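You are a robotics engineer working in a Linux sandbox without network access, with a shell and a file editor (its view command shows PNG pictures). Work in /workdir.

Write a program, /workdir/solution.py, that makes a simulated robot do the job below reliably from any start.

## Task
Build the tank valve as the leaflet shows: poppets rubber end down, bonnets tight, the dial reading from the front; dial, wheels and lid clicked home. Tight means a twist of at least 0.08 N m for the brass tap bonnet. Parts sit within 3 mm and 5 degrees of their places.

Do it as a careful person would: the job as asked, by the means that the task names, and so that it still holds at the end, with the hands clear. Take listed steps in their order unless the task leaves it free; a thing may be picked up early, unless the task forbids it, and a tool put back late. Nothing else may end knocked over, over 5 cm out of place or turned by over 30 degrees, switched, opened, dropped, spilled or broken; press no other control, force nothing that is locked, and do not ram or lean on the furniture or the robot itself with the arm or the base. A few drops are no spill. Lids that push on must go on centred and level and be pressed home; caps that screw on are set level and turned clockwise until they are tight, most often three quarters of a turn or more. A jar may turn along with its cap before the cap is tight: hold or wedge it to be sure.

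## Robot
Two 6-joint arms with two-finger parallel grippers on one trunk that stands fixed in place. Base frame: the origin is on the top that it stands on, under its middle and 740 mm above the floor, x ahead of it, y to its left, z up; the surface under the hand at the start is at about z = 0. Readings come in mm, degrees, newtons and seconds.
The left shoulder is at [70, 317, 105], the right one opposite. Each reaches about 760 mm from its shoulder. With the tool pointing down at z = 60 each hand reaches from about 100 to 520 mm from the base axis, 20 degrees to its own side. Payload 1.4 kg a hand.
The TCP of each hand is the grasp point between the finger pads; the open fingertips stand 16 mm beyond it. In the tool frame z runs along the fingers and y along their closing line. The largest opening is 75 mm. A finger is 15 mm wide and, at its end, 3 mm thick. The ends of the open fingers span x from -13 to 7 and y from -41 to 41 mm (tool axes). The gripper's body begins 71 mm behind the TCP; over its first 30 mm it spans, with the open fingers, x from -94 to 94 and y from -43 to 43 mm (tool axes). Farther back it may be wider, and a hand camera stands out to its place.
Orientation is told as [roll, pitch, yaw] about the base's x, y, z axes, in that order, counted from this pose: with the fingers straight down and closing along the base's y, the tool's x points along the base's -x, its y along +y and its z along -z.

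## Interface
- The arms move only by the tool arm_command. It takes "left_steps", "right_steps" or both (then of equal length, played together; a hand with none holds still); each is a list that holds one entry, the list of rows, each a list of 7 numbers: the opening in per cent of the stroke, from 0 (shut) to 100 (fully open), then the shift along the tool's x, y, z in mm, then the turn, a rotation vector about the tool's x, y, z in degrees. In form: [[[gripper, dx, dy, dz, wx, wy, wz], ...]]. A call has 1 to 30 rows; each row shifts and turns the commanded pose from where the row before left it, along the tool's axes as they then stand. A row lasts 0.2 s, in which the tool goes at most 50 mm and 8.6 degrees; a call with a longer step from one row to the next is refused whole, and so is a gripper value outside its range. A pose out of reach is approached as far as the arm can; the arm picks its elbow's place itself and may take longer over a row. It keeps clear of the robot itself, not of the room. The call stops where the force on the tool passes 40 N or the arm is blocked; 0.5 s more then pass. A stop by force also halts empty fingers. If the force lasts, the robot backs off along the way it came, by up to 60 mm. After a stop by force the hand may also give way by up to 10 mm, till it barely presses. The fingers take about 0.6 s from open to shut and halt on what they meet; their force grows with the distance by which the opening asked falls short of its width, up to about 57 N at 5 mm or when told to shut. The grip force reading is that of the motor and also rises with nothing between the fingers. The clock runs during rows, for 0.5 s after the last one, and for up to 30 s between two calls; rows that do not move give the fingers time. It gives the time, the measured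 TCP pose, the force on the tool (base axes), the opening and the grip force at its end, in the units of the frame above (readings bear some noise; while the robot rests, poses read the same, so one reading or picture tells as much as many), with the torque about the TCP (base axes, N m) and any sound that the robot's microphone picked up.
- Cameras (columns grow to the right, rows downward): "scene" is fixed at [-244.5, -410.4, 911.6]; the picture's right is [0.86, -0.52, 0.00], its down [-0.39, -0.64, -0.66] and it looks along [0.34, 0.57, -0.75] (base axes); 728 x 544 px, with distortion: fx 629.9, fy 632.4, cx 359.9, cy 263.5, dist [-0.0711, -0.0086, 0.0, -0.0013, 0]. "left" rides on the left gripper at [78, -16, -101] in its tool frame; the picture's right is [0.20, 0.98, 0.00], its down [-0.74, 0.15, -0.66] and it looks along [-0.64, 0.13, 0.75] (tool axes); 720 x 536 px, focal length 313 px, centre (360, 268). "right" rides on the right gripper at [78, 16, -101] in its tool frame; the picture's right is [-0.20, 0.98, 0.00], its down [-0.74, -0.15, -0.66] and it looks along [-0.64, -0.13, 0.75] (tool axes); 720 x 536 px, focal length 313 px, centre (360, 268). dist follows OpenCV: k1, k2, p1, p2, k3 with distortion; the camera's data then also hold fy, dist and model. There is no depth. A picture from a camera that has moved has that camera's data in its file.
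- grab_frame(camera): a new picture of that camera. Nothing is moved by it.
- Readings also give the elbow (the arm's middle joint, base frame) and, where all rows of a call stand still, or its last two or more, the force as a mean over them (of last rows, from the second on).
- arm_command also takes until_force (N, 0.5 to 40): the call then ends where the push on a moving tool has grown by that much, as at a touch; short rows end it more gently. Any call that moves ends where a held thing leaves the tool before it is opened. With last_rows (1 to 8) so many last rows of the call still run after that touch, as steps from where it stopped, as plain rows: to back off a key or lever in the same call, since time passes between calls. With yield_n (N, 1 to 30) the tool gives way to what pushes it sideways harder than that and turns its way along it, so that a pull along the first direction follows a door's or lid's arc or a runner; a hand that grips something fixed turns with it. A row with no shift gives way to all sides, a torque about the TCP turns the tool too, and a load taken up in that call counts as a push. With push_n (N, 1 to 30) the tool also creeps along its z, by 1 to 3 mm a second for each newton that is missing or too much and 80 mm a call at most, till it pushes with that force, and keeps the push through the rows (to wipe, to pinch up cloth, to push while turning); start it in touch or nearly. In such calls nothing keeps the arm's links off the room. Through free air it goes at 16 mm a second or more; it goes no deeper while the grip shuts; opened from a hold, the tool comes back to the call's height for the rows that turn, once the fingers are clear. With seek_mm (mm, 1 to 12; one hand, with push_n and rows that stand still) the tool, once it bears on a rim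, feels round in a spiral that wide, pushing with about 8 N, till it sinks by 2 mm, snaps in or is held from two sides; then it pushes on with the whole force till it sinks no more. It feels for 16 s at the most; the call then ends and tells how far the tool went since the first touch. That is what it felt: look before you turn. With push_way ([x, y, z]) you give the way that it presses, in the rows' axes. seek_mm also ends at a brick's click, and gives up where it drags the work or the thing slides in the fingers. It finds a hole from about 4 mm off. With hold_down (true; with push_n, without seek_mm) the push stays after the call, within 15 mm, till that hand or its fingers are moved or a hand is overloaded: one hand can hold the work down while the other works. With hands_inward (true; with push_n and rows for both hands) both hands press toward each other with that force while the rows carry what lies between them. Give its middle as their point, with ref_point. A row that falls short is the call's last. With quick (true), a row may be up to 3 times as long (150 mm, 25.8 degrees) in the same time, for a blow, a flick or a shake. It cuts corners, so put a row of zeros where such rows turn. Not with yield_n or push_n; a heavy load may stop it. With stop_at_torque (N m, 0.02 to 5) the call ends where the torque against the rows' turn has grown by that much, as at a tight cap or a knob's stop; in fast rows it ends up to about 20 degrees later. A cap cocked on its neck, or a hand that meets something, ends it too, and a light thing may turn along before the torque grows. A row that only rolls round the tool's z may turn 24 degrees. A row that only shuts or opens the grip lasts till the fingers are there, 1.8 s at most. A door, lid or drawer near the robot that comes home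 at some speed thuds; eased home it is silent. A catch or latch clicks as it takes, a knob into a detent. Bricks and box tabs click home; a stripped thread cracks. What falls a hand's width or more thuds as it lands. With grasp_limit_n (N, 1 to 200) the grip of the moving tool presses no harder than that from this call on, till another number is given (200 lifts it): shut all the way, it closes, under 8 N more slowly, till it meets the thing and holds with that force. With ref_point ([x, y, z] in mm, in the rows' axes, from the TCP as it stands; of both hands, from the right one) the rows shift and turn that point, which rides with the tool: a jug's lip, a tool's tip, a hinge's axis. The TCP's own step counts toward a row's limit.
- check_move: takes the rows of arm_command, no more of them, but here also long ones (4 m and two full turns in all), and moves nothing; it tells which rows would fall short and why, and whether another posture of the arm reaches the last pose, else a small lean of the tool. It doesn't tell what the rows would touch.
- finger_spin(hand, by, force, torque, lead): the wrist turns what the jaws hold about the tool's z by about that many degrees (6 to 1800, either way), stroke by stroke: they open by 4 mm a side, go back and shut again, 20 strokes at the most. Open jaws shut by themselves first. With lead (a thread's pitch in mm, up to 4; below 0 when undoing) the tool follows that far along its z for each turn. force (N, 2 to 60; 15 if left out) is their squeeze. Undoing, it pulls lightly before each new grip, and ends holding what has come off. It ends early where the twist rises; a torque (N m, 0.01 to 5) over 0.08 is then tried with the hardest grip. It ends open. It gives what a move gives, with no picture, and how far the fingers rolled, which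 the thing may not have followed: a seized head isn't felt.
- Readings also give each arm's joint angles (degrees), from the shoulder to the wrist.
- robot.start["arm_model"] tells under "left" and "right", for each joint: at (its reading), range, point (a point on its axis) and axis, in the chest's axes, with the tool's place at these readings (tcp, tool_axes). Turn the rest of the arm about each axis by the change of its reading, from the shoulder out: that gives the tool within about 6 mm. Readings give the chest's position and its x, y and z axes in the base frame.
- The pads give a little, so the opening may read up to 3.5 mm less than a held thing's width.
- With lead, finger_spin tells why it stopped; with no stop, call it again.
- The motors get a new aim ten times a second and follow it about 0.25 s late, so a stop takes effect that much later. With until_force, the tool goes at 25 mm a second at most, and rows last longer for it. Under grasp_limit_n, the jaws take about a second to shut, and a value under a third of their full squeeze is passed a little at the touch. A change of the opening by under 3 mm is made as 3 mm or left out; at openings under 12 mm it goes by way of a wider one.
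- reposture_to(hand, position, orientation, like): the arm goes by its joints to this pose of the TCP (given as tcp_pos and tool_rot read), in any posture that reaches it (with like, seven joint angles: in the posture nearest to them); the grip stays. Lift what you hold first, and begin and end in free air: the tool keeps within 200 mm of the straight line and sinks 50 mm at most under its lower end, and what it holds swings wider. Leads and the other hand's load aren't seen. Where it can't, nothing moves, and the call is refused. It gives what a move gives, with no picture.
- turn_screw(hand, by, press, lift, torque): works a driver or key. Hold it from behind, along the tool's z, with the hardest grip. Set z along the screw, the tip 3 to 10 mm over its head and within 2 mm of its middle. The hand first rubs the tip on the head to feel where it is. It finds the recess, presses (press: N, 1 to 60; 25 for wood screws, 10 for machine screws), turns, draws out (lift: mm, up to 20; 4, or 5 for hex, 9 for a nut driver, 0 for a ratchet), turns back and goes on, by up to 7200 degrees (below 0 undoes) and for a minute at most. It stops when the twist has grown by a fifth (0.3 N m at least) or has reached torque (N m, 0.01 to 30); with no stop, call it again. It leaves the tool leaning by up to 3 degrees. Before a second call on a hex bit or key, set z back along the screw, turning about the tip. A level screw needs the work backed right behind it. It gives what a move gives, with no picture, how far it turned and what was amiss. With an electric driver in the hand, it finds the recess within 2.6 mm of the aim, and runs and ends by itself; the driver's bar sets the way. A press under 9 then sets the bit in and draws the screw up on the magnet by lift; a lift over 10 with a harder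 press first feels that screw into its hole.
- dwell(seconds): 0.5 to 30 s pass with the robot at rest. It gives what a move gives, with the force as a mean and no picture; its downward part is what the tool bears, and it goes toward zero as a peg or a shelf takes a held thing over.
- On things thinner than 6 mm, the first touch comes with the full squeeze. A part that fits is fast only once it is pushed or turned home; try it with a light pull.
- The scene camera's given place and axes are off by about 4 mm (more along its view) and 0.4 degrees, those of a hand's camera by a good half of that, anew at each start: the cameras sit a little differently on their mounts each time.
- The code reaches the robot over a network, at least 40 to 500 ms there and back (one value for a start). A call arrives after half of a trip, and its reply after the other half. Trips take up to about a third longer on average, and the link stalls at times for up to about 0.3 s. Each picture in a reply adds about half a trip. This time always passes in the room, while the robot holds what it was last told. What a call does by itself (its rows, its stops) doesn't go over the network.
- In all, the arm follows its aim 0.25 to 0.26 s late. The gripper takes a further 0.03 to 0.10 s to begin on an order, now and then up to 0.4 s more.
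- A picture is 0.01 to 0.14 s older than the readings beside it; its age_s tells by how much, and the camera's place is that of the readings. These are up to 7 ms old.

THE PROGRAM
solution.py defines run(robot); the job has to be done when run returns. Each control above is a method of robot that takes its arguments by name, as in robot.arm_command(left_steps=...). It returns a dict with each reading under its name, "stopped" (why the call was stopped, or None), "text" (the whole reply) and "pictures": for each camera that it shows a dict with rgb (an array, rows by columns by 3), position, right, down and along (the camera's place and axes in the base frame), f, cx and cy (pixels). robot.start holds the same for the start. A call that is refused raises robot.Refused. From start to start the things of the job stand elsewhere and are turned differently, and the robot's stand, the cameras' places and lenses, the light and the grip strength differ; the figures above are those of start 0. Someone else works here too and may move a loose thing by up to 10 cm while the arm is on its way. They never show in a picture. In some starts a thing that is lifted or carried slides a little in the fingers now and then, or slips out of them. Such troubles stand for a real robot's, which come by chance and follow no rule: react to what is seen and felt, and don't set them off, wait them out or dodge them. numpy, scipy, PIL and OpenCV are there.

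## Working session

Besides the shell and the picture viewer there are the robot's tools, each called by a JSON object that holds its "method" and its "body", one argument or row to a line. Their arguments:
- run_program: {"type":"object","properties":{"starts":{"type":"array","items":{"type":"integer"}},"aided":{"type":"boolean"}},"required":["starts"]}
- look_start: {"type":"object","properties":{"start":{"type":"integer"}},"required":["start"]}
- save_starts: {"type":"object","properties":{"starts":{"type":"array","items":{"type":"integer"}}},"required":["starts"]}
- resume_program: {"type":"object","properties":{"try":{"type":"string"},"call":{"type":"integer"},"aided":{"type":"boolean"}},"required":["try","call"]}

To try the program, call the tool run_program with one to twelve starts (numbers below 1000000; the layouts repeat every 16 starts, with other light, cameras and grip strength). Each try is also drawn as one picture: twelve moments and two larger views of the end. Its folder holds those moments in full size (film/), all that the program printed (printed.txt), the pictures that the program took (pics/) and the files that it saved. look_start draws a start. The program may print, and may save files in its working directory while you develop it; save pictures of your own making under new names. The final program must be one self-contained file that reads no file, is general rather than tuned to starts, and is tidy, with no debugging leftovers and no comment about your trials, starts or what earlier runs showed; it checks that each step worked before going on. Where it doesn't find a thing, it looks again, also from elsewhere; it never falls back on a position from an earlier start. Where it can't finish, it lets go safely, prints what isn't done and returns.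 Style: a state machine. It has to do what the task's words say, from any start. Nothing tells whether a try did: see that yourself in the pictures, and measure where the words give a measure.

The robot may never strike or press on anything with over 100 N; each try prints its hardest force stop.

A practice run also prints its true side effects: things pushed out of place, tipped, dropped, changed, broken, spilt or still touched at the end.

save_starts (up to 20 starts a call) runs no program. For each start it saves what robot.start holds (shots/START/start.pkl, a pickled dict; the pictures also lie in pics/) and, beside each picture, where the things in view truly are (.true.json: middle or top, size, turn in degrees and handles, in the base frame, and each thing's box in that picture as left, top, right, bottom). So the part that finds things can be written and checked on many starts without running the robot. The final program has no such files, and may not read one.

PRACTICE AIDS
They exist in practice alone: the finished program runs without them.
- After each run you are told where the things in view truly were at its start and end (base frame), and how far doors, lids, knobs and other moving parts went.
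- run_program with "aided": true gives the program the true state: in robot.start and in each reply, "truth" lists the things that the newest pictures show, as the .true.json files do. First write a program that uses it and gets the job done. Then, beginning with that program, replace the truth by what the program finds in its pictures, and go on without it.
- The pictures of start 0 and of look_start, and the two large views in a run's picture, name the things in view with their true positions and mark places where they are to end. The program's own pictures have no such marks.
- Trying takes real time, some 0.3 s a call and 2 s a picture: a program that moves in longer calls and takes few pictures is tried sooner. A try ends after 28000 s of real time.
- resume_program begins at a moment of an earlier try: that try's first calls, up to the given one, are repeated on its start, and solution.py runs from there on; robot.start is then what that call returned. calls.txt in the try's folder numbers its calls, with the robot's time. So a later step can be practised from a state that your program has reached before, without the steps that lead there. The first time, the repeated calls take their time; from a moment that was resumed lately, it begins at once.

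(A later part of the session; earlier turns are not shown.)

```bash
cd /workdir && cat src/g_bench.py src/h_find.py
```

```text
# --------------------------------------------------------------------------------------
# What stands on the bench, and ways for the arms that keep clear of it.
# --------------------------------------------------------------------------------------

PARKED = np.array([0.0, -20, 58, 80, 90, 0])
TALLEST_PART, SMALL_PART = 80.0, 45.0
BENCH_LOW, BENCH_HIGH = (-380.0, -770.0), (440.0, 680.0)    # from the valve; walls are behind and to the right
FAR = 60.0      # gaps wider than this are not told apart


def ball_gaps(balls, others):
    """For each row of balls, the least gap to the others (one set, or a set for each row)."""
    spans = np.linalg.norm(balls[:, :, None, :3] - others[..., None, :, :3], axis=-1)
    return (spans - balls[:, :, None, 3] - others[..., None, :, 3]).min(axis=(1, 2))


class Bench:
    def __init__(self, arms):
        self.arms = arms
        self.things = [Thing(STAND, np.eye(4), seated=True)]
        self.valve = None
        self.ground = []        # places where things have stood
        self.dice = np.random.default_rng(0)

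    def find(self, kind, seated=False):
        return [thing for thing in self.things if thing.kind is kind and thing.seated == seated]

    def missing(self):
        return [kind for kind, count in LOOSE_THINGS.items()
                if sum(thing.kind is kind for thing in self.things) < count]

    @property
    def unseen_height(self):
        """Up to here things may stand that are not known."""
        return TALLEST_PART if HOUSING in self.missing() else SMALL_PART

    def base(self, step):
        return self.find(step.base, seated=True)[0]

    def within(self, points):
        """Which points lie where loose things can be: on the bench, and not behind the leaflet."""
        places = carry(inverse(self.valve.pose), points)[..., :2]
        inside = ((places - 10 > BENCH_LOW) & (places + 10 < BENCH_HIGH)).all(axis=-1)
        for leaflet in self.find(LEAFLET, seated=True):
            x, y, _ = np.moveaxis(carry(inverse(leaflet.pose), points), -1, 0)
            inside &= (x < -95) | (np.abs(y) > 205)
        return inside

    def floor(self, points):
        """The height of the bench, or of the known things on it, under each point."""
        places = np.reshape(points, (-1, 3)) * (1, 1, 0)
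        heights = np.zeros(len(places))
        for thing in self.things:
            if thing.kind not in (STAND, LEAFLET) and (thing.seated or thing.kind is BLOCK):
                local, shape = inverse(thing.pose), thing.kind.shape
                near = np.flatnonzero(np.linalg.norm((places - thing.middle)[:, :2], axis=1) < shape.radius)
                for solid in shape.solids:
                    shares = solid.crossing(carry(local, places[near]), carry(local, thing.middle + UP * 1e5), 0.0)
                    heights[near] = np.maximum(heights[near], shares * 1e5)
        return heights.reshape(np.shape(points)[:-1])

    def carries(self, support, thing):
        """Whether a thing lies on the valve or the block, or against it."""
        return (support.seated and support.kind is not LEAFLET or support.kind is BLOCK) and support.kind.shape.distance(
            carry(inverse(support.pose), thing.middle[None]))[0] < thing.kind.shape.radius

    def gap(self, point, skip=()):
        return self.gaps(np.r_[point, 0][None], skip)

    def free_spots(self, thing, count=14):
        """Places with room for a thing, within the stretch of bench that things were seen on."""
        anchors = [self.valve.pose[:2, 3]] + [foot(arm.side)[:2, 3] for arm in self.arms]
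        outline = ConvexHull(np.array(self.ground + anchors)).equations
        spots = np.array([(x, y, 20.0) for x in range(120, 520, 30) for y in range(-510, 511, 30)])
        spots = spots[(spots[:, :2] @ outline[:, :2].T + outline[:, 2]).max(axis=1) < 0]
        room = np.min([other.kind.shape.distance(carry(inverse(other.pose), spots))
                       for other in self.things if other is not thing], axis=0)
        room -= norm(thing.kind.shape.size[:2]) / 2
        found = []
        for index in np.argsort(-room):
            if room[index] > 20 and all(norm(spots[index, :2] - spot) > 65 for spot in found):
                found.append(spots[index, :2])
        return found[:count]

    def gaps(self, balls, skip=()):
        """For each row of balls, the least gap to the things and to the walls."""
        centres, radii = balls[..., :3].reshape(-1, 3), balls[..., 3].ravel()
        gaps = np.full(len(centres), FAR)
        if self.valve:
            x, y, _ = carry(inverse(self.valve.pose), centres).T
            gaps = np.minimum(gaps, np.minimum(BENCH_HIGH[0] - x, y - BENCH_LOW[1]) - radii)
        for thing in self.things:
            if thing in skip:
                continue
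            shape, local = thing.kind.shape, carry(inverse(thing.pose), centres)
            near = np.flatnonzero(shape.box_distance(local) - radii < np.minimum(gaps, FAR / 2))
            if len(near):
                gaps[near] = np.minimum(gaps[near], shape.distance(local[near]) - radii[near])
        return gaps.reshape(balls.shape[:-1]).min(axis=-1)

    def room(self, arm, joints, width, skip=(), load=None, alone=False):
        """For each row of joint angles: the arm's gap to things, and its height over the bench.

        alone: reckon with the other arm parked, wherever it is now.
        """
        *body, tools = arm.frames(joints)
        hand = gripper_balls(arm.side, round(width))
        if load:
            shape, skip = load.thing.kind.shape, [load.thing]
            dots, _ = shape.dots(shape.radius / 3)
            hand = np.vstack([hand, np.c_[carry(load.pose, dots), np.full(len(dots), 2.0)]])
        hand = place_balls(tools, hand)
        body = [place_balls(frames, balls) for frames, balls in zip(body, LINK_BALLS)]
        moving = np.concatenate([hand] + body[1:], axis=1)
        coarse = moving[:, (moving[0, :, 3] > 7) | (np.arange(moving.shape[1]) % 5 == 0)]
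        other = next(each for each in self.arms if each is not arm)
        *others, other_tool = other.frames(PARKED if alone else other.joints)
        other_hand = gripper_balls(other.side, round(other.width))
        standing = np.vstack([place_balls(f, balls)[0] for f, balls in zip(others, LINK_BALLS)]
                             + [place_balls(other_tool, other_hand[other_hand[:, 3] > 12][::2])[0]])
        gaps = [self.gaps(moving, skip), ball_gaps(coarse, standing),
                ball_gaps(hand[:, hand[0, :, 3] > 7], body[0])]
        return np.min(gaps, axis=0), (moving[..., 2] - moving[..., 3]).min(axis=1)

    def risen(self, arm, joints, height):
        """Joint angles that lift the tool to a height, leaning outward as far as that takes."""
        tool = arm.frames(joints)[-1][0]
        if tool[2, 3] >= height:
            return joints
        outward = unit((tool[:3, 3] - foot(arm.side)[:3, 3]) * (1, 1, 0))
        options = arm.joints_for([
            pose(np.r_[tool[:2, 3], height] - outward * pull, turn(np.cross(outward, UP) * lean) @ tool[:3, :3])
            for lean in range(0, 70, 6) for pull in (0, 30, 70)])
        options = options[joint_room(options) > 3]
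        return options[np.abs(options - joints).sum(axis=1).argmin()] if len(options) else joints

    def usual_routes(self, arm, goal):
        """Lists of waypoints to a goal: straight, by way of greater heights, and with the arm folded."""
        routes = [[goal]]
        for height in (120, 160, 210, 270):
            first, last = self.risen(arm, arm.joints, height), self.risen(arm, goal, height)
            routes += [[first, goal], [last, goal], [first, last, goal]]
        for share in (0.3, 0.6, 1.0):
            fold = share * np.array([0, 1, 1, 1, 0.5, 0])
            routes.append([first, first + (PARKED - first) * fold, last + (PARKED - last) * fold, last, goal])
        return routes

    def detour(self, start, goal, free):
        """Waypoints round what is in the way, from random trees that grow from both ends till they meet."""
        trees = [[[start]], [[goal]]]
        lowest, highest = np.min([start, goal, PARKED], axis=0) - 15, np.max([start, goal, PARKED], axis=0) + 15
        for count in range(300):
            target = np.clip(self.dice.uniform(lowest - count / 4, highest + count / 4), JOINT_LOW + 8, JOINT_HIGH - 8)
            for tree in trees[::1 if count % 2 else -1]:
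                chain = tree[np.abs([chain[-1] - target for chain in tree]).sum(axis=1).argmin()]
                path = joint_path([chain[-1], target], 2.5)
                clear = np.r_[free(path), False].argmin()
                target = target if clear == len(path) else path[int(0.8 * clear)]
                tree.append(chain + [target])
            if clear == len(path):
                points, route = trees[0][-1] + trees[1][-1][::-1], [start]
                while route[-1] is not goal:
                    route.append(next((point for point in points[:0:-1]
                                       if free(joint_path([route[-1], point], 2.5)).all()), goal))
                return route[1:]
        return [goal]

    def route(self, arm, goal):
        """Waypoints from where the arm is to the goal, with as much room as is to be had."""
        def room(path):
            gap, height = self.room(arm, path, max(arm.width, arm.opening), load=arm.load)
            return np.minimum(gap, height - self.unseen_height), height

        def cost(route):
            gap, height = room(joint_path([arm.joints, *route], 2.5))
            lowness = np.maximum(1 - height / TALLEST_PART, 0) * 25
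            costs = np.maximum(1 - gap / wanted, 0) ** 2 * 45 + (height / 12 if arm.load else lowness)
            return route_length(arm.joints, route) + costs.sum() if gap.min() > least else math.inf

        wanted = 15 if len(arm.sightings) > 2 else 40
        least = min(wanted / 3, room(np.array([arm.joints, goal]))[0].min() - 1.5)
        best = min(self.usual_routes(arm, goal), key=cost)
        if cost(best) == math.inf:
            best = min((self.detour(arm.joints, goal, lambda path: room(path)[0] > least + margin)
                        for margin in (0.2, 0.2, 1.0)), key=cost)
        return best if cost(best) < math.inf else None

    def travel(self, arm, goal):
        def short_by():
            step = to_step(inverse(arm.tool) @ arm.frames(goal)[-1][0])
            return max(norm(step[:3]), 2 * norm(step[3:]))

        if short_by() < 5:
            return
        waypoints = self.route(arm, goal) if joint_room(goal) > 0 else None
        if waypoints is None:
            raise Setback(f"there is no clear way for the {arm.name} arm")
        stopped = arm.follow(waypoints)
        if stopped or short_by() > 15:
            raise Setback(f"the {arm.name} arm did not arrive ({stopped})")

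    def vantages(self, arm, target, distances, count=1500, room=25.0, alone=False):
        """Rows of joint angles from which the camera looks down on a point, past the fingers."""
        draw = lambda low, high: self.dice.uniform(low, high, count)
        bearing = heading(target - foot(arm.side)[:3, 3])
        tools = (hinges(2, bearing + draw(-30, 30)) @ hinges(1, -draw(-15, 85))
                 @ hinges(0, draw(-40, 40)) @ hinges(2, draw(-115, 115)) @ pose(rotation=DOWNWARD))
        rays = unit(np.c_[draw(-0.15, 0.15), draw(-0.5, -0.38), np.ones(count)])
        spots = carry(arm.mount, rays * draw(*distances)[:, None])
        tools[:, :3, 3] = target - np.einsum("nij,nj->ni", tools[:, :3, :3], spots)
        joints = arm.joints_for(tools)
        steep = unit((tools @ arm.mount)[:, :3, 3] - target)[:, 2] > 0.55
        joints = joints[steep & (joint_room(joints) > 6)][:120]
        if not len(joints):
            return joints
        gap, height = self.room(arm, joints, max(arm.width, arm.opening), alone=alone)
        return joints[(gap > room) & (height > self.unseen_height + room)]


def route_length(start, waypoints):
    legs = np.abs(np.diff([start, *waypoints], axis=0)) * (1.3, 1.3, 1, 0.7, 0.7, 0.7)
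    return float(np.linalg.norm(legs, axis=1).sum())


# --------------------------------------------------------------------------------------
# Finding things in pictures.
# --------------------------------------------------------------------------------------

GOOD_FIT, POOR_FIT = 0.68, 0.4


def peaks(scores, count, apart_by):
    """The rows and columns of the highest values that lie some cells apart."""
    scores, found = scores.astype(np.float32), []
    for _ in range(count):
        row, column = np.unravel_index(scores.argmax(), scores.shape)
        found.append((row, column))
        cv2.circle(scores, (int(column), int(row)), apart_by, float(scores.min()), -1)
    return found


def find_valve(view, leeway=(12, 12, 8, 1, 1, 6)):
    """The best fit of the valve: first its red tank, then all its edges."""
    cell = 8
    grid = np.stack(np.meshgrid(np.arange(-200, 900, cell), np.arange(-900, 900, cell), [35.0]), -1)[:, :, 0]
    pixels = view.project(grid)
    colour = np.log(view.sample(pixels) + 5)
    redness = np.clip((colour[..., 0] - colour[..., 1] - 1.5 * np.abs(colour[..., 1] - colour[..., 2] - 0.1)) / 0.5, 0, 1)
    redness *= view.inside(pixels)
    offsets = np.arange(-16, 17) * cell
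    radius = np.hypot(*np.meshgrid(offsets, offsets))
    kernel = 1.0 * ((radius > 60) & (radius < 100)) - 0.7 * ((radius > 108) & (radius < 128))
    fits = []
    for spot in peaks(cv2.filter2D(redness.astype(np.float32), -1, kernel), 2, 15):
        poses = [flat(*grid[spot][:2], 0, yaw) for yaw in range(0, 360, 10)]
        for _, start in search_shape(view, VALVE.shape, poses, level_shifts(27, 3), keep=6, spread=1):
            fits.append(fit_shape(VALVE.shape, start, [view], leeway, (3, 2, 1.5), 2.0))
    return max(fits, key=lambda fit: fit.quality, default=Fit(np.eye(4), 0.0, 0, np.zeros((6, 6))))


def find_leaflet(view, valve):
    """The best fit of the leaflet, which stands behind the valve and faces it."""
    shifts = np.array([(x, y, 0) for x in range(-110, 111, 6) for y in range(-300, 301, 6)], float)
    poses = [valve @ flat(290, 0, 0, yaw) for yaw in np.arange(-40, 41, 2.5)]
    found = search_shape(view, LEAFLET.shape, poses, shifts @ valve[:3, :3].T, keep=4)
    fits = [fit_shape(LEAFLET.shape, start, [view], (10, 10, 4, 0.7, 0.7, 3), (5, 3, 2))
            for _, start in found]
    return max(fits, key=lambda fit: fit.quality, default=Fit(np.eye(4), 0.0, 0, np.zeros((6, 6))))


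def see_valve(view, expected):
    """Fit the valve near where it is expected; if need be, search widely around there."""
    leeway = (20, 20, 20, 6, 6, 6)
    fit = fit_shape(VALVE.shape, expected, [view], leeway, (6, 4, 3, 2, 1.5))
    if fit.quality < 0.65:
        middle = carry(expected, (0, 0, 55))
        ray = middle - view.camera[:3, 3]
        poses = [pose(middle, turn(unit(ray) * roll)) @ pose(-middle) @ expected for roll in range(-9, 10, 3)]
        across = np.linalg.svd(ray[None])[2][[1, 2, 0]]
        shifts = level_shifts(0.2, 0.009, (-0.08, -0.04, 0, 0.04, 0.08)) @ across * norm(ray)
        for _, start in search_shape(view, VALVE.shape, poses, shifts, keep=3, spread=3):
            other = fit_shape(VALVE.shape, start, [view], leeway, (8, 6, 4, 3, 2, 1.5))
            fit = max(fit, other, key=lambda each: each.quality)
    return fit


def faced(kind, view, seen):
    """A seen pose; a dial's is turned so that its x points to the top of its scale, if that shows."""
    if kind is not DIAL or seen[2, 2] < 0.8:
        return seen
    angles = np.arange(-180, 180, 2.0)
    points = carry(inverse(view.camera) @ seen, ring(11.5, 14.9, corners=len(angles), phase=-180))
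    shown = view.shows(points)
    if shown.mean() < 0.6:
        return seen
    colours = view.sample(view.pixels(points)[:, None])[:, 0]
    tint = np.log(colours[:, 0] + 10) - np.log(colours[:, 1] + 10)
    turns = np.arange(-180, 180, 0.5)
    at = wrap(angles[shown] - turns[:, None])
    scales = np.interp(at, (-92, -86, 51, 57, 86, 92), (0, -0.6, -0.6, 1, 1, 0))
    matches = unit(scales - scales.mean(axis=1, keepdims=True)) @ unit(tint[shown] - tint[shown].mean())
    return seen @ flat(0, 0, 0, turns[matches.argmax()]) if matches.max() > 0.8 else seen


def at_rest(kind, seen):
    """The pose near a seen one in which a thing stands or lies level, or None if it leans."""
    rest, seen = max(itertools.product(kind.rests, seen @ kind.turns),
                     key=lambda pair: round(pair[0][2, :3] @ pair[1][2, :3], 6))
    if angle_between(rest[2, :3], seen[2, :3]) > 11:
        return None
    level = flat(0, 0, 0, yaw_of(seen @ inverse(rest))) @ rest
    shift = carry(seen, kind.shape.middle) - carry(level, kind.shape.middle)
    return shifted(level, shift * (1, 1, abs(shift[2]) > 5))


def nearest_turn(kind, seen, expected):
    """Of the poses that look like the seen one, that which is turned most like the expected one."""
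    turns = np.vstack([kind.turns, kind.turns @ kind.end_over_end]) if kind is POPPET else kind.turns
    seen = max(seen @ turns, key=lambda each: np.sum(each[:3, :3] * expected[:3, :3]))
    return seen if kind.period else seen @ flat(0, 0, 0, yaw_of(inverse(seen) @ expected))


class Eyes:
    """Fits things to pictures, minding what else is known to stand in the way."""

    def __init__(self, bench):
        self.bench = bench

    def screen(self, view, thing):
        eye, to_camera = view.camera[:3, 3], inverse(view.camera)
        cone = lambda each: math.degrees(math.asin(min(1, (each.kind.shape.radius + 10) / norm(each.middle - eye))))
        view.screens = [(other.kind.shape, to_camera @ other.pose, 0.8) for other in self.bench.things
                        if other is not thing
                        and angle_between(other.middle - eye, thing.middle - eye) < cone(other) + cone(thing)]

    def fit(self, thing, views, start, slack, expected=None):
        for view in views:
            self.screen(view, thing)
        shape = thing.kind.shape
        return fit_shape(shape, start, views, slack, (5, 3, 2, 1.5), 2.0 if shape.radius < 40 else 3.0, expected)

    def fit_resting(self, thing, views, start, leaning=False):
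        """Fit a thing that rests on something level, or that leans anyhow."""
        middle = inverse(start) @ pose(carry(start, thing.kind.shape.middle))
        spin = 0.1 if thing.kind.period == 0 and abs(start[2, 2]) > 0.99 else 6
        return self.fit(thing, views, start, slack_about(middle, (3, 3, 3, 6, 6, 6) if leaning else (3, 3, 1, 0.4, 0.4, spin)))

    def fit_seated(self, thing, view):
        """Fit a part where it was put in, unless it is seen clearly better higher up or lower down."""
        kind, leeway = thing.kind, (0.7, 0.7, 3, 2, 2, 4)
        turns = [thing.pose @ flat(0, 0, 0, yaw) for yaw in (range(0, kind.period, 6) if 0 < kind.period < 90 else [0])]
        self.screen(view, thing)
        best = (-1.0, None)
        for heights, odds in ((range(-2, 3), 1.0), (range(-6, 25), 0.9)):
            for _, start in search_shape(view, kind.shape, turns, np.outer(heights, UP), keep=2):
                fit = self.fit(thing, [view], start, leeway)
                best = max(best, (odds * fit.quality, fit), key=lambda each: each[0])
        return best[1] or Fit(thing.pose, 0.0, 0, np.zeros((6, 6)))

    def fit_load(self, arm, view, aside):
        """Fit the held thing. It may have slid up or down and tilted about the pinch, and may be a
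        little aside of where it was taken. One camera tells next to nothing of its distance."""
        load, tool = arm.load, arm.tool
        thing, expected, pinch = load.thing, tool @ load.taken, tool @ load.pinch
        along = lambda way: pinch @ pose(rotation=rot_y(heading((way @ tool[:3, :3])[::-2])))
        sight, plumb = along(pinch[:3, 3] - view.camera[:3, 3]), along(-UP)
        slack = (slack_about(inverse(expected) @ sight, (aside, 0.5, 0.25, 0.7, 1, 0.7))
                 + slack_about(inverse(expected) @ plumb, (0, 0, 1.5, 0, 3, 0.5)))
        fit = self.fit(thing, [view], thing.pose, slack, expected)
        if fit.quality < GOOD_FIT:
            slides = np.array([x * sight[:3, 0] + z * plumb[:3, 2] for x in range(-2, 3) for z in range(-8, 9)])
            poses = [pinch @ pose(rotation=rot_y(tilt)) @ inverse(pinch) @ expected for tilt in range(-16, 17, 4)]
            for _, start in search_shape(view, thing.kind.shape, poses, slides):
                other = self.fit(thing, [view], start, slack, expected)
                fit = other if other.quality > fit.quality + 0.05 else fit
        return fit
```

```bash
cd /workdir && cat src/h_spot.py
```

```text
# --------------------------------------------------------------------------------------
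# Telling loose things by their paint and their outline.
# --------------------------------------------------------------------------------------

# The least and the most of three tones: brightness, red over green, and green over blue,
# as logarithms, and less those of the bench.
PAINTS = {
    "bench": ((-0.35, -0.04, -0.05), (0.25, 0.06, 0.08)),
    "black": ((-9, -0.08, -0.1), (-0.35, 0.08, 0.08)),
    "white": ((0.3, -0.15, -0.1), (9, 0.12, 0.15)),
    "steel": ((-9, -0.05, -0.05), (9, 0.09, 0.11)),
    "mirror": ((-9, -0.05, -0.05), (9, 0.3, 0.4)),
    "brown": ((-9, 0.15, 0.12), (0.2, 0.32, 0.33)),
    "brass": ((-9, 0.11, 0.28), (9, 0.35, 0.8)),
    "gleam": ((-0.3, -0.05, 0.16), (9, 0.35, 0.8)),
    "yellow": ((-9, 0.12, 0.8), (9, 0.42, 9)),
    "red": ((-9, 0.55, -0.1), (9, 9, 0.3)),
    "green": ((-9, -9, 0), (9, -0.3, 0.6))}
COARSEST = 2.1                          # mm a pixel; beyond this a picture tells nothing
SURE, LIKELY, GONE = 0.53, 0.36, 0.27   # scores: a thing is there; worth another look; not there
MOST_DOUBT = 4.5
CELL = 4
CELLS = np.stack(np.meshgrid(np.arange(-20, 880, CELL), np.arange(-900, 901, CELL), [0.0]), -1)[:, :, 0]


@dataclass(eq=False)
class Lead:
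    """What may be a missing thing."""
    thing: Thing
    score: float
    view: View
    points: int = 0     # on its outline

    @property
    def rank(self):
        """Of two readings of one blot, the better is that which explains more edges."""
        return self.score * self.points ** 0.3


def painted(tones, paint):
    """How well tones agree with a paint, from 0 to 1."""
    low, high = np.array(PAINTS[paint], np.float32)
    share = np.clip(1 - (np.maximum(low - tones, tones - high) / (0.25, 0.08, 0.14)).max(axis=-1), 0, 1)
    return share * np.clip(np.abs(tones[..., 0]) / 0.2, 0, 1) if paint == "steel" else share


def shrunk(mask, cells):
    return cv2.erode(mask.astype(np.uint8), np.ones((2 * cells + 1,) * 2))


def doubt_from(eye, points):
    """How far off the place of a thing on the bench may be when it is seen from the eye."""
    return np.sum((points - eye) ** 2, axis=-1) / np.maximum(eye[2] - points[..., 2], 20) / 200


class Spotter:
    def __init__(self, bench, eyes):
        self.bench, self.eyes = bench, eyes
        self.upset = {BONNET}       # kinds that are looked for in every way that they can lie
        self.fallen = set()         # and those that may also lie on other things, or lean on them
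        self.leads = []
        self.misgrips = []          # places where the fingers closed on nothing

    def open_sight(self, view, points):
        """Which points are near enough, and are hidden by no known thing."""
        to_camera = inverse(view.camera)
        view.screens = [(thing.kind.shape, to_camera @ thing.pose, 3.0) for thing in self.bench.things]
        local = carry(to_camera, points)
        shown = self.bench.within(points) & (np.linalg.norm(local, axis=-1) < COARSEST * view.focal[0])
        shown[shown] = view.shows(local[shown])
        return shown

    def tones(self, view):
        if view.tones is None:
            red, green, blue = np.moveaxis(np.log(view.image + 10), 2, 0)
            tones, size = np.dstack([(red + green + blue) / 3, red - green, green - blue]), red.shape[::-1]
            pixels = np.stack(np.meshgrid(np.arange(4, size[0], 8), np.arange(4, size[1], 8)), axis=-1)
            coarse = cv2.resize(tones, pixels.shape[1::-1], interpolation=cv2.INTER_AREA)
            bare = self.open_sight(view, view.on_level(pixels, 0).reshape(coarse.shape))
            usual = np.array([4.7, 0.02, 0.07])
            bare &= np.abs(coarse - usual)[..., 1:].max(axis=2) < 0.13
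            if bare.sum() > 50:
                usual = np.median(coarse[bare], axis=0)
            levels = (np.where(bare, coarse[..., 0], usual[0]) * 45).astype(np.uint8)
            tones[..., 0] -= cv2.resize(cv2.GaussianBlur(cv2.medianBlur(levels, 21) / 45, (0, 0), 2), size)
            tones[..., 1:] -= usual[1:]
            view.tones = tones
        return view.tones

    def patches(self, view, kind):
        """Spots where the picture has a blot of a kind's paint, or a knot of edges on a plain ground."""
        def blots(cue, points, weights, count):
            radius = (19 if kind is LID else max(8, min(kind.shape.size[:2]) / 2)) / CELL
            scores = weights * np.subtract(*(cv2.GaussianBlur(cue, (0, 0), spread * radius + 0.5) for spread in (0.6, 2.0)))
            return [points[spot] for spot in peaks(scores, count, round(2.5 * radius) + 3) if scores[spot] > 0.12]

        cells = CELLS + UP * self.bench.floor(CELLS)[..., None] * (kind in self.fallen)
        shown, edges = self.open_sight(view, cells + UP * 12), edge_maps(view, 2).max(axis=0)
        points = cells + UP * min(0.65 * kind.shape.size[2], 12 if kind is POPPET else np.inf)
        paint = painted(view.sample(view.project(points), self.tones(view)), "mirror" if kind is POPPET else kind.paint)
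        if kind is POPPET:
            spots = blots(view.sample(view.project(points), edges), points, cv2.blur(paint, (3, 3)) * shrunk(shown, 1), 6)
        else:
            spots = blots(paint * shown, points, shown, 5 if kind in self.fallen else 3)
        tank = shrunk(shown & (np.abs(cells[..., 2] - TANK_TOP) < 4), 2)
        return spots + blots(view.sample(view.project(cells + UP * 3), edges) * tank, cells + UP * 3, tank, 3)

    def likeness(self, thing, view):
        """How much of a thing is in sight, and how well the picture has its paints and bare bench round it."""
        shape, placed = thing.kind.shape, inverse(view.camera) @ thing.pose
        tones, eye = self.tones(view), inverse(placed)[:3, 3]
        if carry(placed, shape.corners)[:, 2].min() < 20:
            return 0.0, 0.0
        self.eyes.screen(view, thing)
        corners = view.pixels(carry(placed, shape.middle + (shape.corners - shape.middle) * 1.5))
        pixels = np.stack(np.meshgrid(*np.linspace(corners.min(0), corners.max(0), 50).T), -1).reshape(-1, 2)
        behind = eye + unit(view.rays(pixels)) @ thing.pose[:3, :3] * (norm(eye - shape.middle) + shape.radius)
        solids = [solid for solid in shape.solids if solid.paint != "clear"]
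        shares = np.array([solid.crossing(behind, eye, 0.0) for solid in solids])
        paints = np.array([solid.paint or thing.kind.paint for solid in solids])[shares.argmax(axis=0)]
        shares = shares.max(axis=0)
        shown = view.shows(carry(placed, behind + (eye - behind) * shares[:, None]))
        inside, around = shown & (shares > 0), shown & shape.hides(behind, eye, 6.0) & ~shape.hides(behind, eye, 2.0)
        eye, ground, taken = view.camera[:3, 3], view.on_level(pixels, 0), np.zeros(len(pixels), bool)
        for other in self.bench.things:
            if other is not thing and other.kind is not STAND:
                local = inverse(other.pose)
                covered = other.kind.shape.hides(carry(local, ground), carry(local, eye), 3.0)
                if self.bench.carries(other, thing):
                    around &= ~covered
                else:
                    taken |= covered
        if not inside.any():
            return 0.0, 0.0
        tones = view.sample(pixels[None], tones)[0]
        groups = [painted(tones[inside & (paints == paint)], paint) for paint in sorted(set(paints[inside]))]
        within = math.exp(np.average([math.log(0.03 + 0.97 * group.mean()) for group in groups],
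                                     weights=[math.sqrt(len(group)) for group in groups]))
        bare = (painted(tones[around], "bench").sum() + 4) / (around.sum() + 5)
        return inside.sum() / np.sum(shares > 0), math.sqrt(within * bare) * (1 - 0.5 * taken[inside].mean())

    def score(self, thing, view, fit):
        in_sight, likeness = self.likeness(thing, view)
        return fit.quality * likeness * min(1, in_sight / 0.5) * fit.points / (fit.points + 10)

    def blackness(self, view, placed):
        """How surely the poppet's rubber end is where a pose has it; below zero if that end is seen to be bare."""
        toward = unit(carry(inverse(placed), view.camera[:3, 3]))
        end_on = toward[2] < -0.3
        end = ring(2.5, 0.5) if end_on else ring(5.9, 1.2)[ring(1, 0) @ toward > 0.5]
        end = end[view.shows(carry(inverse(view.camera) @ placed, end))]
        if len(end) < 4:
            return 0.0
        slid = carry(placed, end + np.linspace(-1.5, 1.5, 1 if end_on else 5)[:, None, None] * UP * (not end_on))
        black = -0.75 - np.median(view.sample(view.project(slid), self.tones(view))[..., 0], axis=1).min()
        return black if end_on else max(black, 0.0)

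    def marked(self, kind, view, seen):
        """A seen pose, turned as the marks on the thing tell: the dial's scale, and the poppet's black end."""
        self.eyes.screen(view, Thing(kind, seen))
        if kind is POPPET:
            other = seen @ kind.end_over_end
            return other if self.blackness(view, other) > self.blackness(view, seen) + 0.1 + 0.2 * seen[2, 2] else seen
        return faced(kind, view, seen)

    def identify(self, kind, view, spot, reach, floor):
        """The thing of a kind near a spot that suits the picture best."""
        eye, shape, best = view.camera[:3, 3], kind.shape, Lead(None, 0.0, view)
        shifts = level_shifts(reach, max(2 * norm(spot - eye) / view.focal[0], reach / 16))
        trials = [([rest], 0.93 if rank and kind not in self.fallen else 1.0) for rank, rest in enumerate(kind.rests[:None if kind in self.upset else 1])]
        if kind in self.fallen and shape.radius < 40 and self.bench.gap(spot) < shape.radius and doubt_from(eye, spot) < 2.5:
            trials.append(([lying(shape, rot_y(tilt) @ rot_z(spin)) for tilt in np.arange(22.5, 180, 22.5)
                            for spin in np.arange(0, kind.period or 30, 30)], 0.85))
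        for rests, odds in trials:
            leaning, poses = len(rests) > 1, []
            for rest in rests if odds > best.score + 0.3 * leaning else ():
                middle = carry(rest, shape.middle)
                place = eye + (spot - eye) * (floor + middle[2] - eye[2]) / (spot[2] - eye[2])
                period = kind.period if abs(rest[2, 2]) > 0.99 else 360
                turns = np.arange(0, period, 22.5 if leaning else min(15, 400 / shape.radius, period / 4)) if period else [0]
                poses += [flat(*place, yaw) @ pose(-middle) @ rest for yaw in turns]
            self.eyes.screen(view, Thing(kind, pose(spot - shape.middle)))
            for promise, start in search_shape(view, shape, poses, shifts, keep=8 if leaning else 3):
                if (promise + 0.25) * odds > max(best.score, 0.55):
                    fit = self.eyes.fit_resting(Thing(kind, start), [view], start, leaning)
                    thing = Thing(kind, self.marked(kind, view, fit.pose), doubt=doubt_from(eye, spot))
                    if self.bench.gap(thing.middle) > 1:
                        lead = Lead(thing, odds * self.score(thing, view, fit), view, fit.points)
                        best = lead if lead.rank > best.rank else best
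        return best

    def candidates(self, view, kind):
        """The things of a kind that the picture may show."""
        spots = [(spot, 11 + 0.45 * kind.shape.radius) for spot in self.patches(view, kind)]
        spots += [(lead.thing.middle, 6 + 2 * lead.thing.doubt) for lead in self.leads
                  if lead.thing.kind is kind and self.open_sight(view, lead.thing.middle[None])[0]]
        found = [self.identify(kind, view, spot, reach, self.bench.floor(spot) * (kind in self.fallen)) for spot, reach in spots]
        for block in self.bench.find(BLOCK) if kind is POPPET else ():
            for x in POPPET_HOLES:
                spot = carry(block.pose, UP * POPPET_HOLE_FLOOR + kind.shape.middle + (x, 0, 0))
                found.append(self.identify(kind, view, spot, 5, POPPET_HOLE_FLOOR))
                found[-1].score *= 1.3      # little of it shows there, but it is a likely place
        return sorted((lead for lead in found if lead.score > LIKELY
                       and sum(norm(place - lead.thing.middle) < 12 for place in self.misgrips) < 2),
                      key=lambda lead: -lead.score)

    def agreed(self, first, second):
        """The thing that two leads stand for if they show the same from two sides, or else None."""
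        eyes = np.array([lead.view.camera[:3, 3] for lead in (first, second)])
        middles = np.array([lead.thing.middle for lead in (first, second)])
        rays, doubt = unit(middles - eyes), min(first.thing.doubt, second.thing.doubt)
        depths = np.linalg.lstsq(rays.T * (1, -1), middles[1] - middles[0], rcond=None)[0]
        ends = middles + rays * depths[:, None]
        if (first.thing.kind is not second.thing.kind or angle_between(*rays) < 20 or doubt > MOST_DOUBT
                or np.abs(depths).max() > 25 or norm(ends[0] - ends[1]) > 2 + first.thing.doubt + second.thing.doubt):
            return None
        options = []
        for lead in (first, second):
            thing = Thing(lead.thing.kind, shifted(lead.thing.pose, ends.mean(axis=0) - lead.thing.middle), doubt=doubt)
            thing.pose = self.eyes.fit_resting(thing, [first.view, second.view], thing.pose, True).pose
            for each in (thing, lead.thing):
                scores = [self.rescore(each, view).score for view in (first.view, second.view)]
                options.append((min(sum(scores), 3 * min(scores)) - 0.06 * (at_rest(each.kind, each.pose) is None), each))
        score, thing = max(options, key=lambda option: option[0])
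        return thing if score > 2 * LIKELY + 0.15 else None

    def rescore(self, thing, view):
        """Fit a thing to a picture from its present pose."""
        fit = self.eyes.fit_resting(thing, [view], thing.pose, at_rest(thing.kind, thing.pose) is None)
        seen = Thing(thing.kind, self.marked(thing.kind, view, fit.pose), doubt=doubt_from(view.camera[:3, 3], thing.middle))
        return Lead(seen, self.score(seen, view, fit), view, fit.points)

    def discover(self, view):
        """Add the missing things that the picture shows well, or that it bears out. Returns new leads."""
        new = []
        for kind in self.bench.missing():
            for lead in self.candidates(view, kind):
                thing = lead.thing
                if kind not in self.bench.missing() or self.bench.gap(thing.middle) < 1:
                    continue
                plain = carry(thing.pose, kind.shape.corners)[:, 2].min() < 13 and at_rest(kind, thing.pose) is not None
                if not (plain and lead.score > SURE and thing.doubt < MOST_DOUBT):
                    thing = next(filter(None, (self.agreed(old, lead) for old in self.leads)), None)
                if thing:
                    thing.pose = first_of(at_rest(kind, thing.pose), thing.pose)
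                    self.bench.things.append(thing)
                    self.bench.ground.append(thing.pose[:2, 3])
                elif all(norm(other.thing.middle - lead.thing.middle) > 8 for other in new):
                    new.append(lead)
        self.leads = [lead for lead in self.leads + new
                      if lead.thing.kind in self.bench.missing() and self.bench.gap(lead.thing.middle) > 1][-16:]
        view.maps.clear()
        return new

    def confirm(self, thing, view):
        """Look for a thing round where it was last seen. Take its pose, or strike it off if it is gone."""
        self.bench.things.remove(thing)
        kind, floor = thing.kind, carry(thing.pose, thing.kind.shape.corners)[:, 2].min()
        same = self.rescore(thing, view)
        other = self.identify(kind, view, thing.middle, 8 + 3 * thing.doubt + 0.3 * kind.shape.radius, floor * (floor > 5))
        best = same if same.rank > 0.93 * other.rank else other
        if best.score < GONE:
            return False
        thing.pose, thing.doubt = self.marked(kind, view, nearest_turn(kind, best.thing.pose, thing.pose)), best.thing.doubt
        self.bench.things.append(thing)
        return True

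    def review(self, view, skip=None):
        """Bring up to date the loose things that the picture shows well. Returns those that are gone."""
        gone = []
        for thing in [thing for thing in self.bench.things if not thing.seated and thing is not skip]:
            doubt = doubt_from(view.camera[:3, 3], thing.middle)
            in_sight, likeness = self.likeness(thing, view) if doubt < 3 else (0, 0)
            if in_sight > 0.85 and (doubt < 0.6 * thing.doubt or likeness < 0.5):
                if self.confirm(thing, view):
                    thing.pose = first_of(at_rest(thing.kind, thing.pose), thing.pose)
                else:
                    gone.append(thing)
        return gone
```

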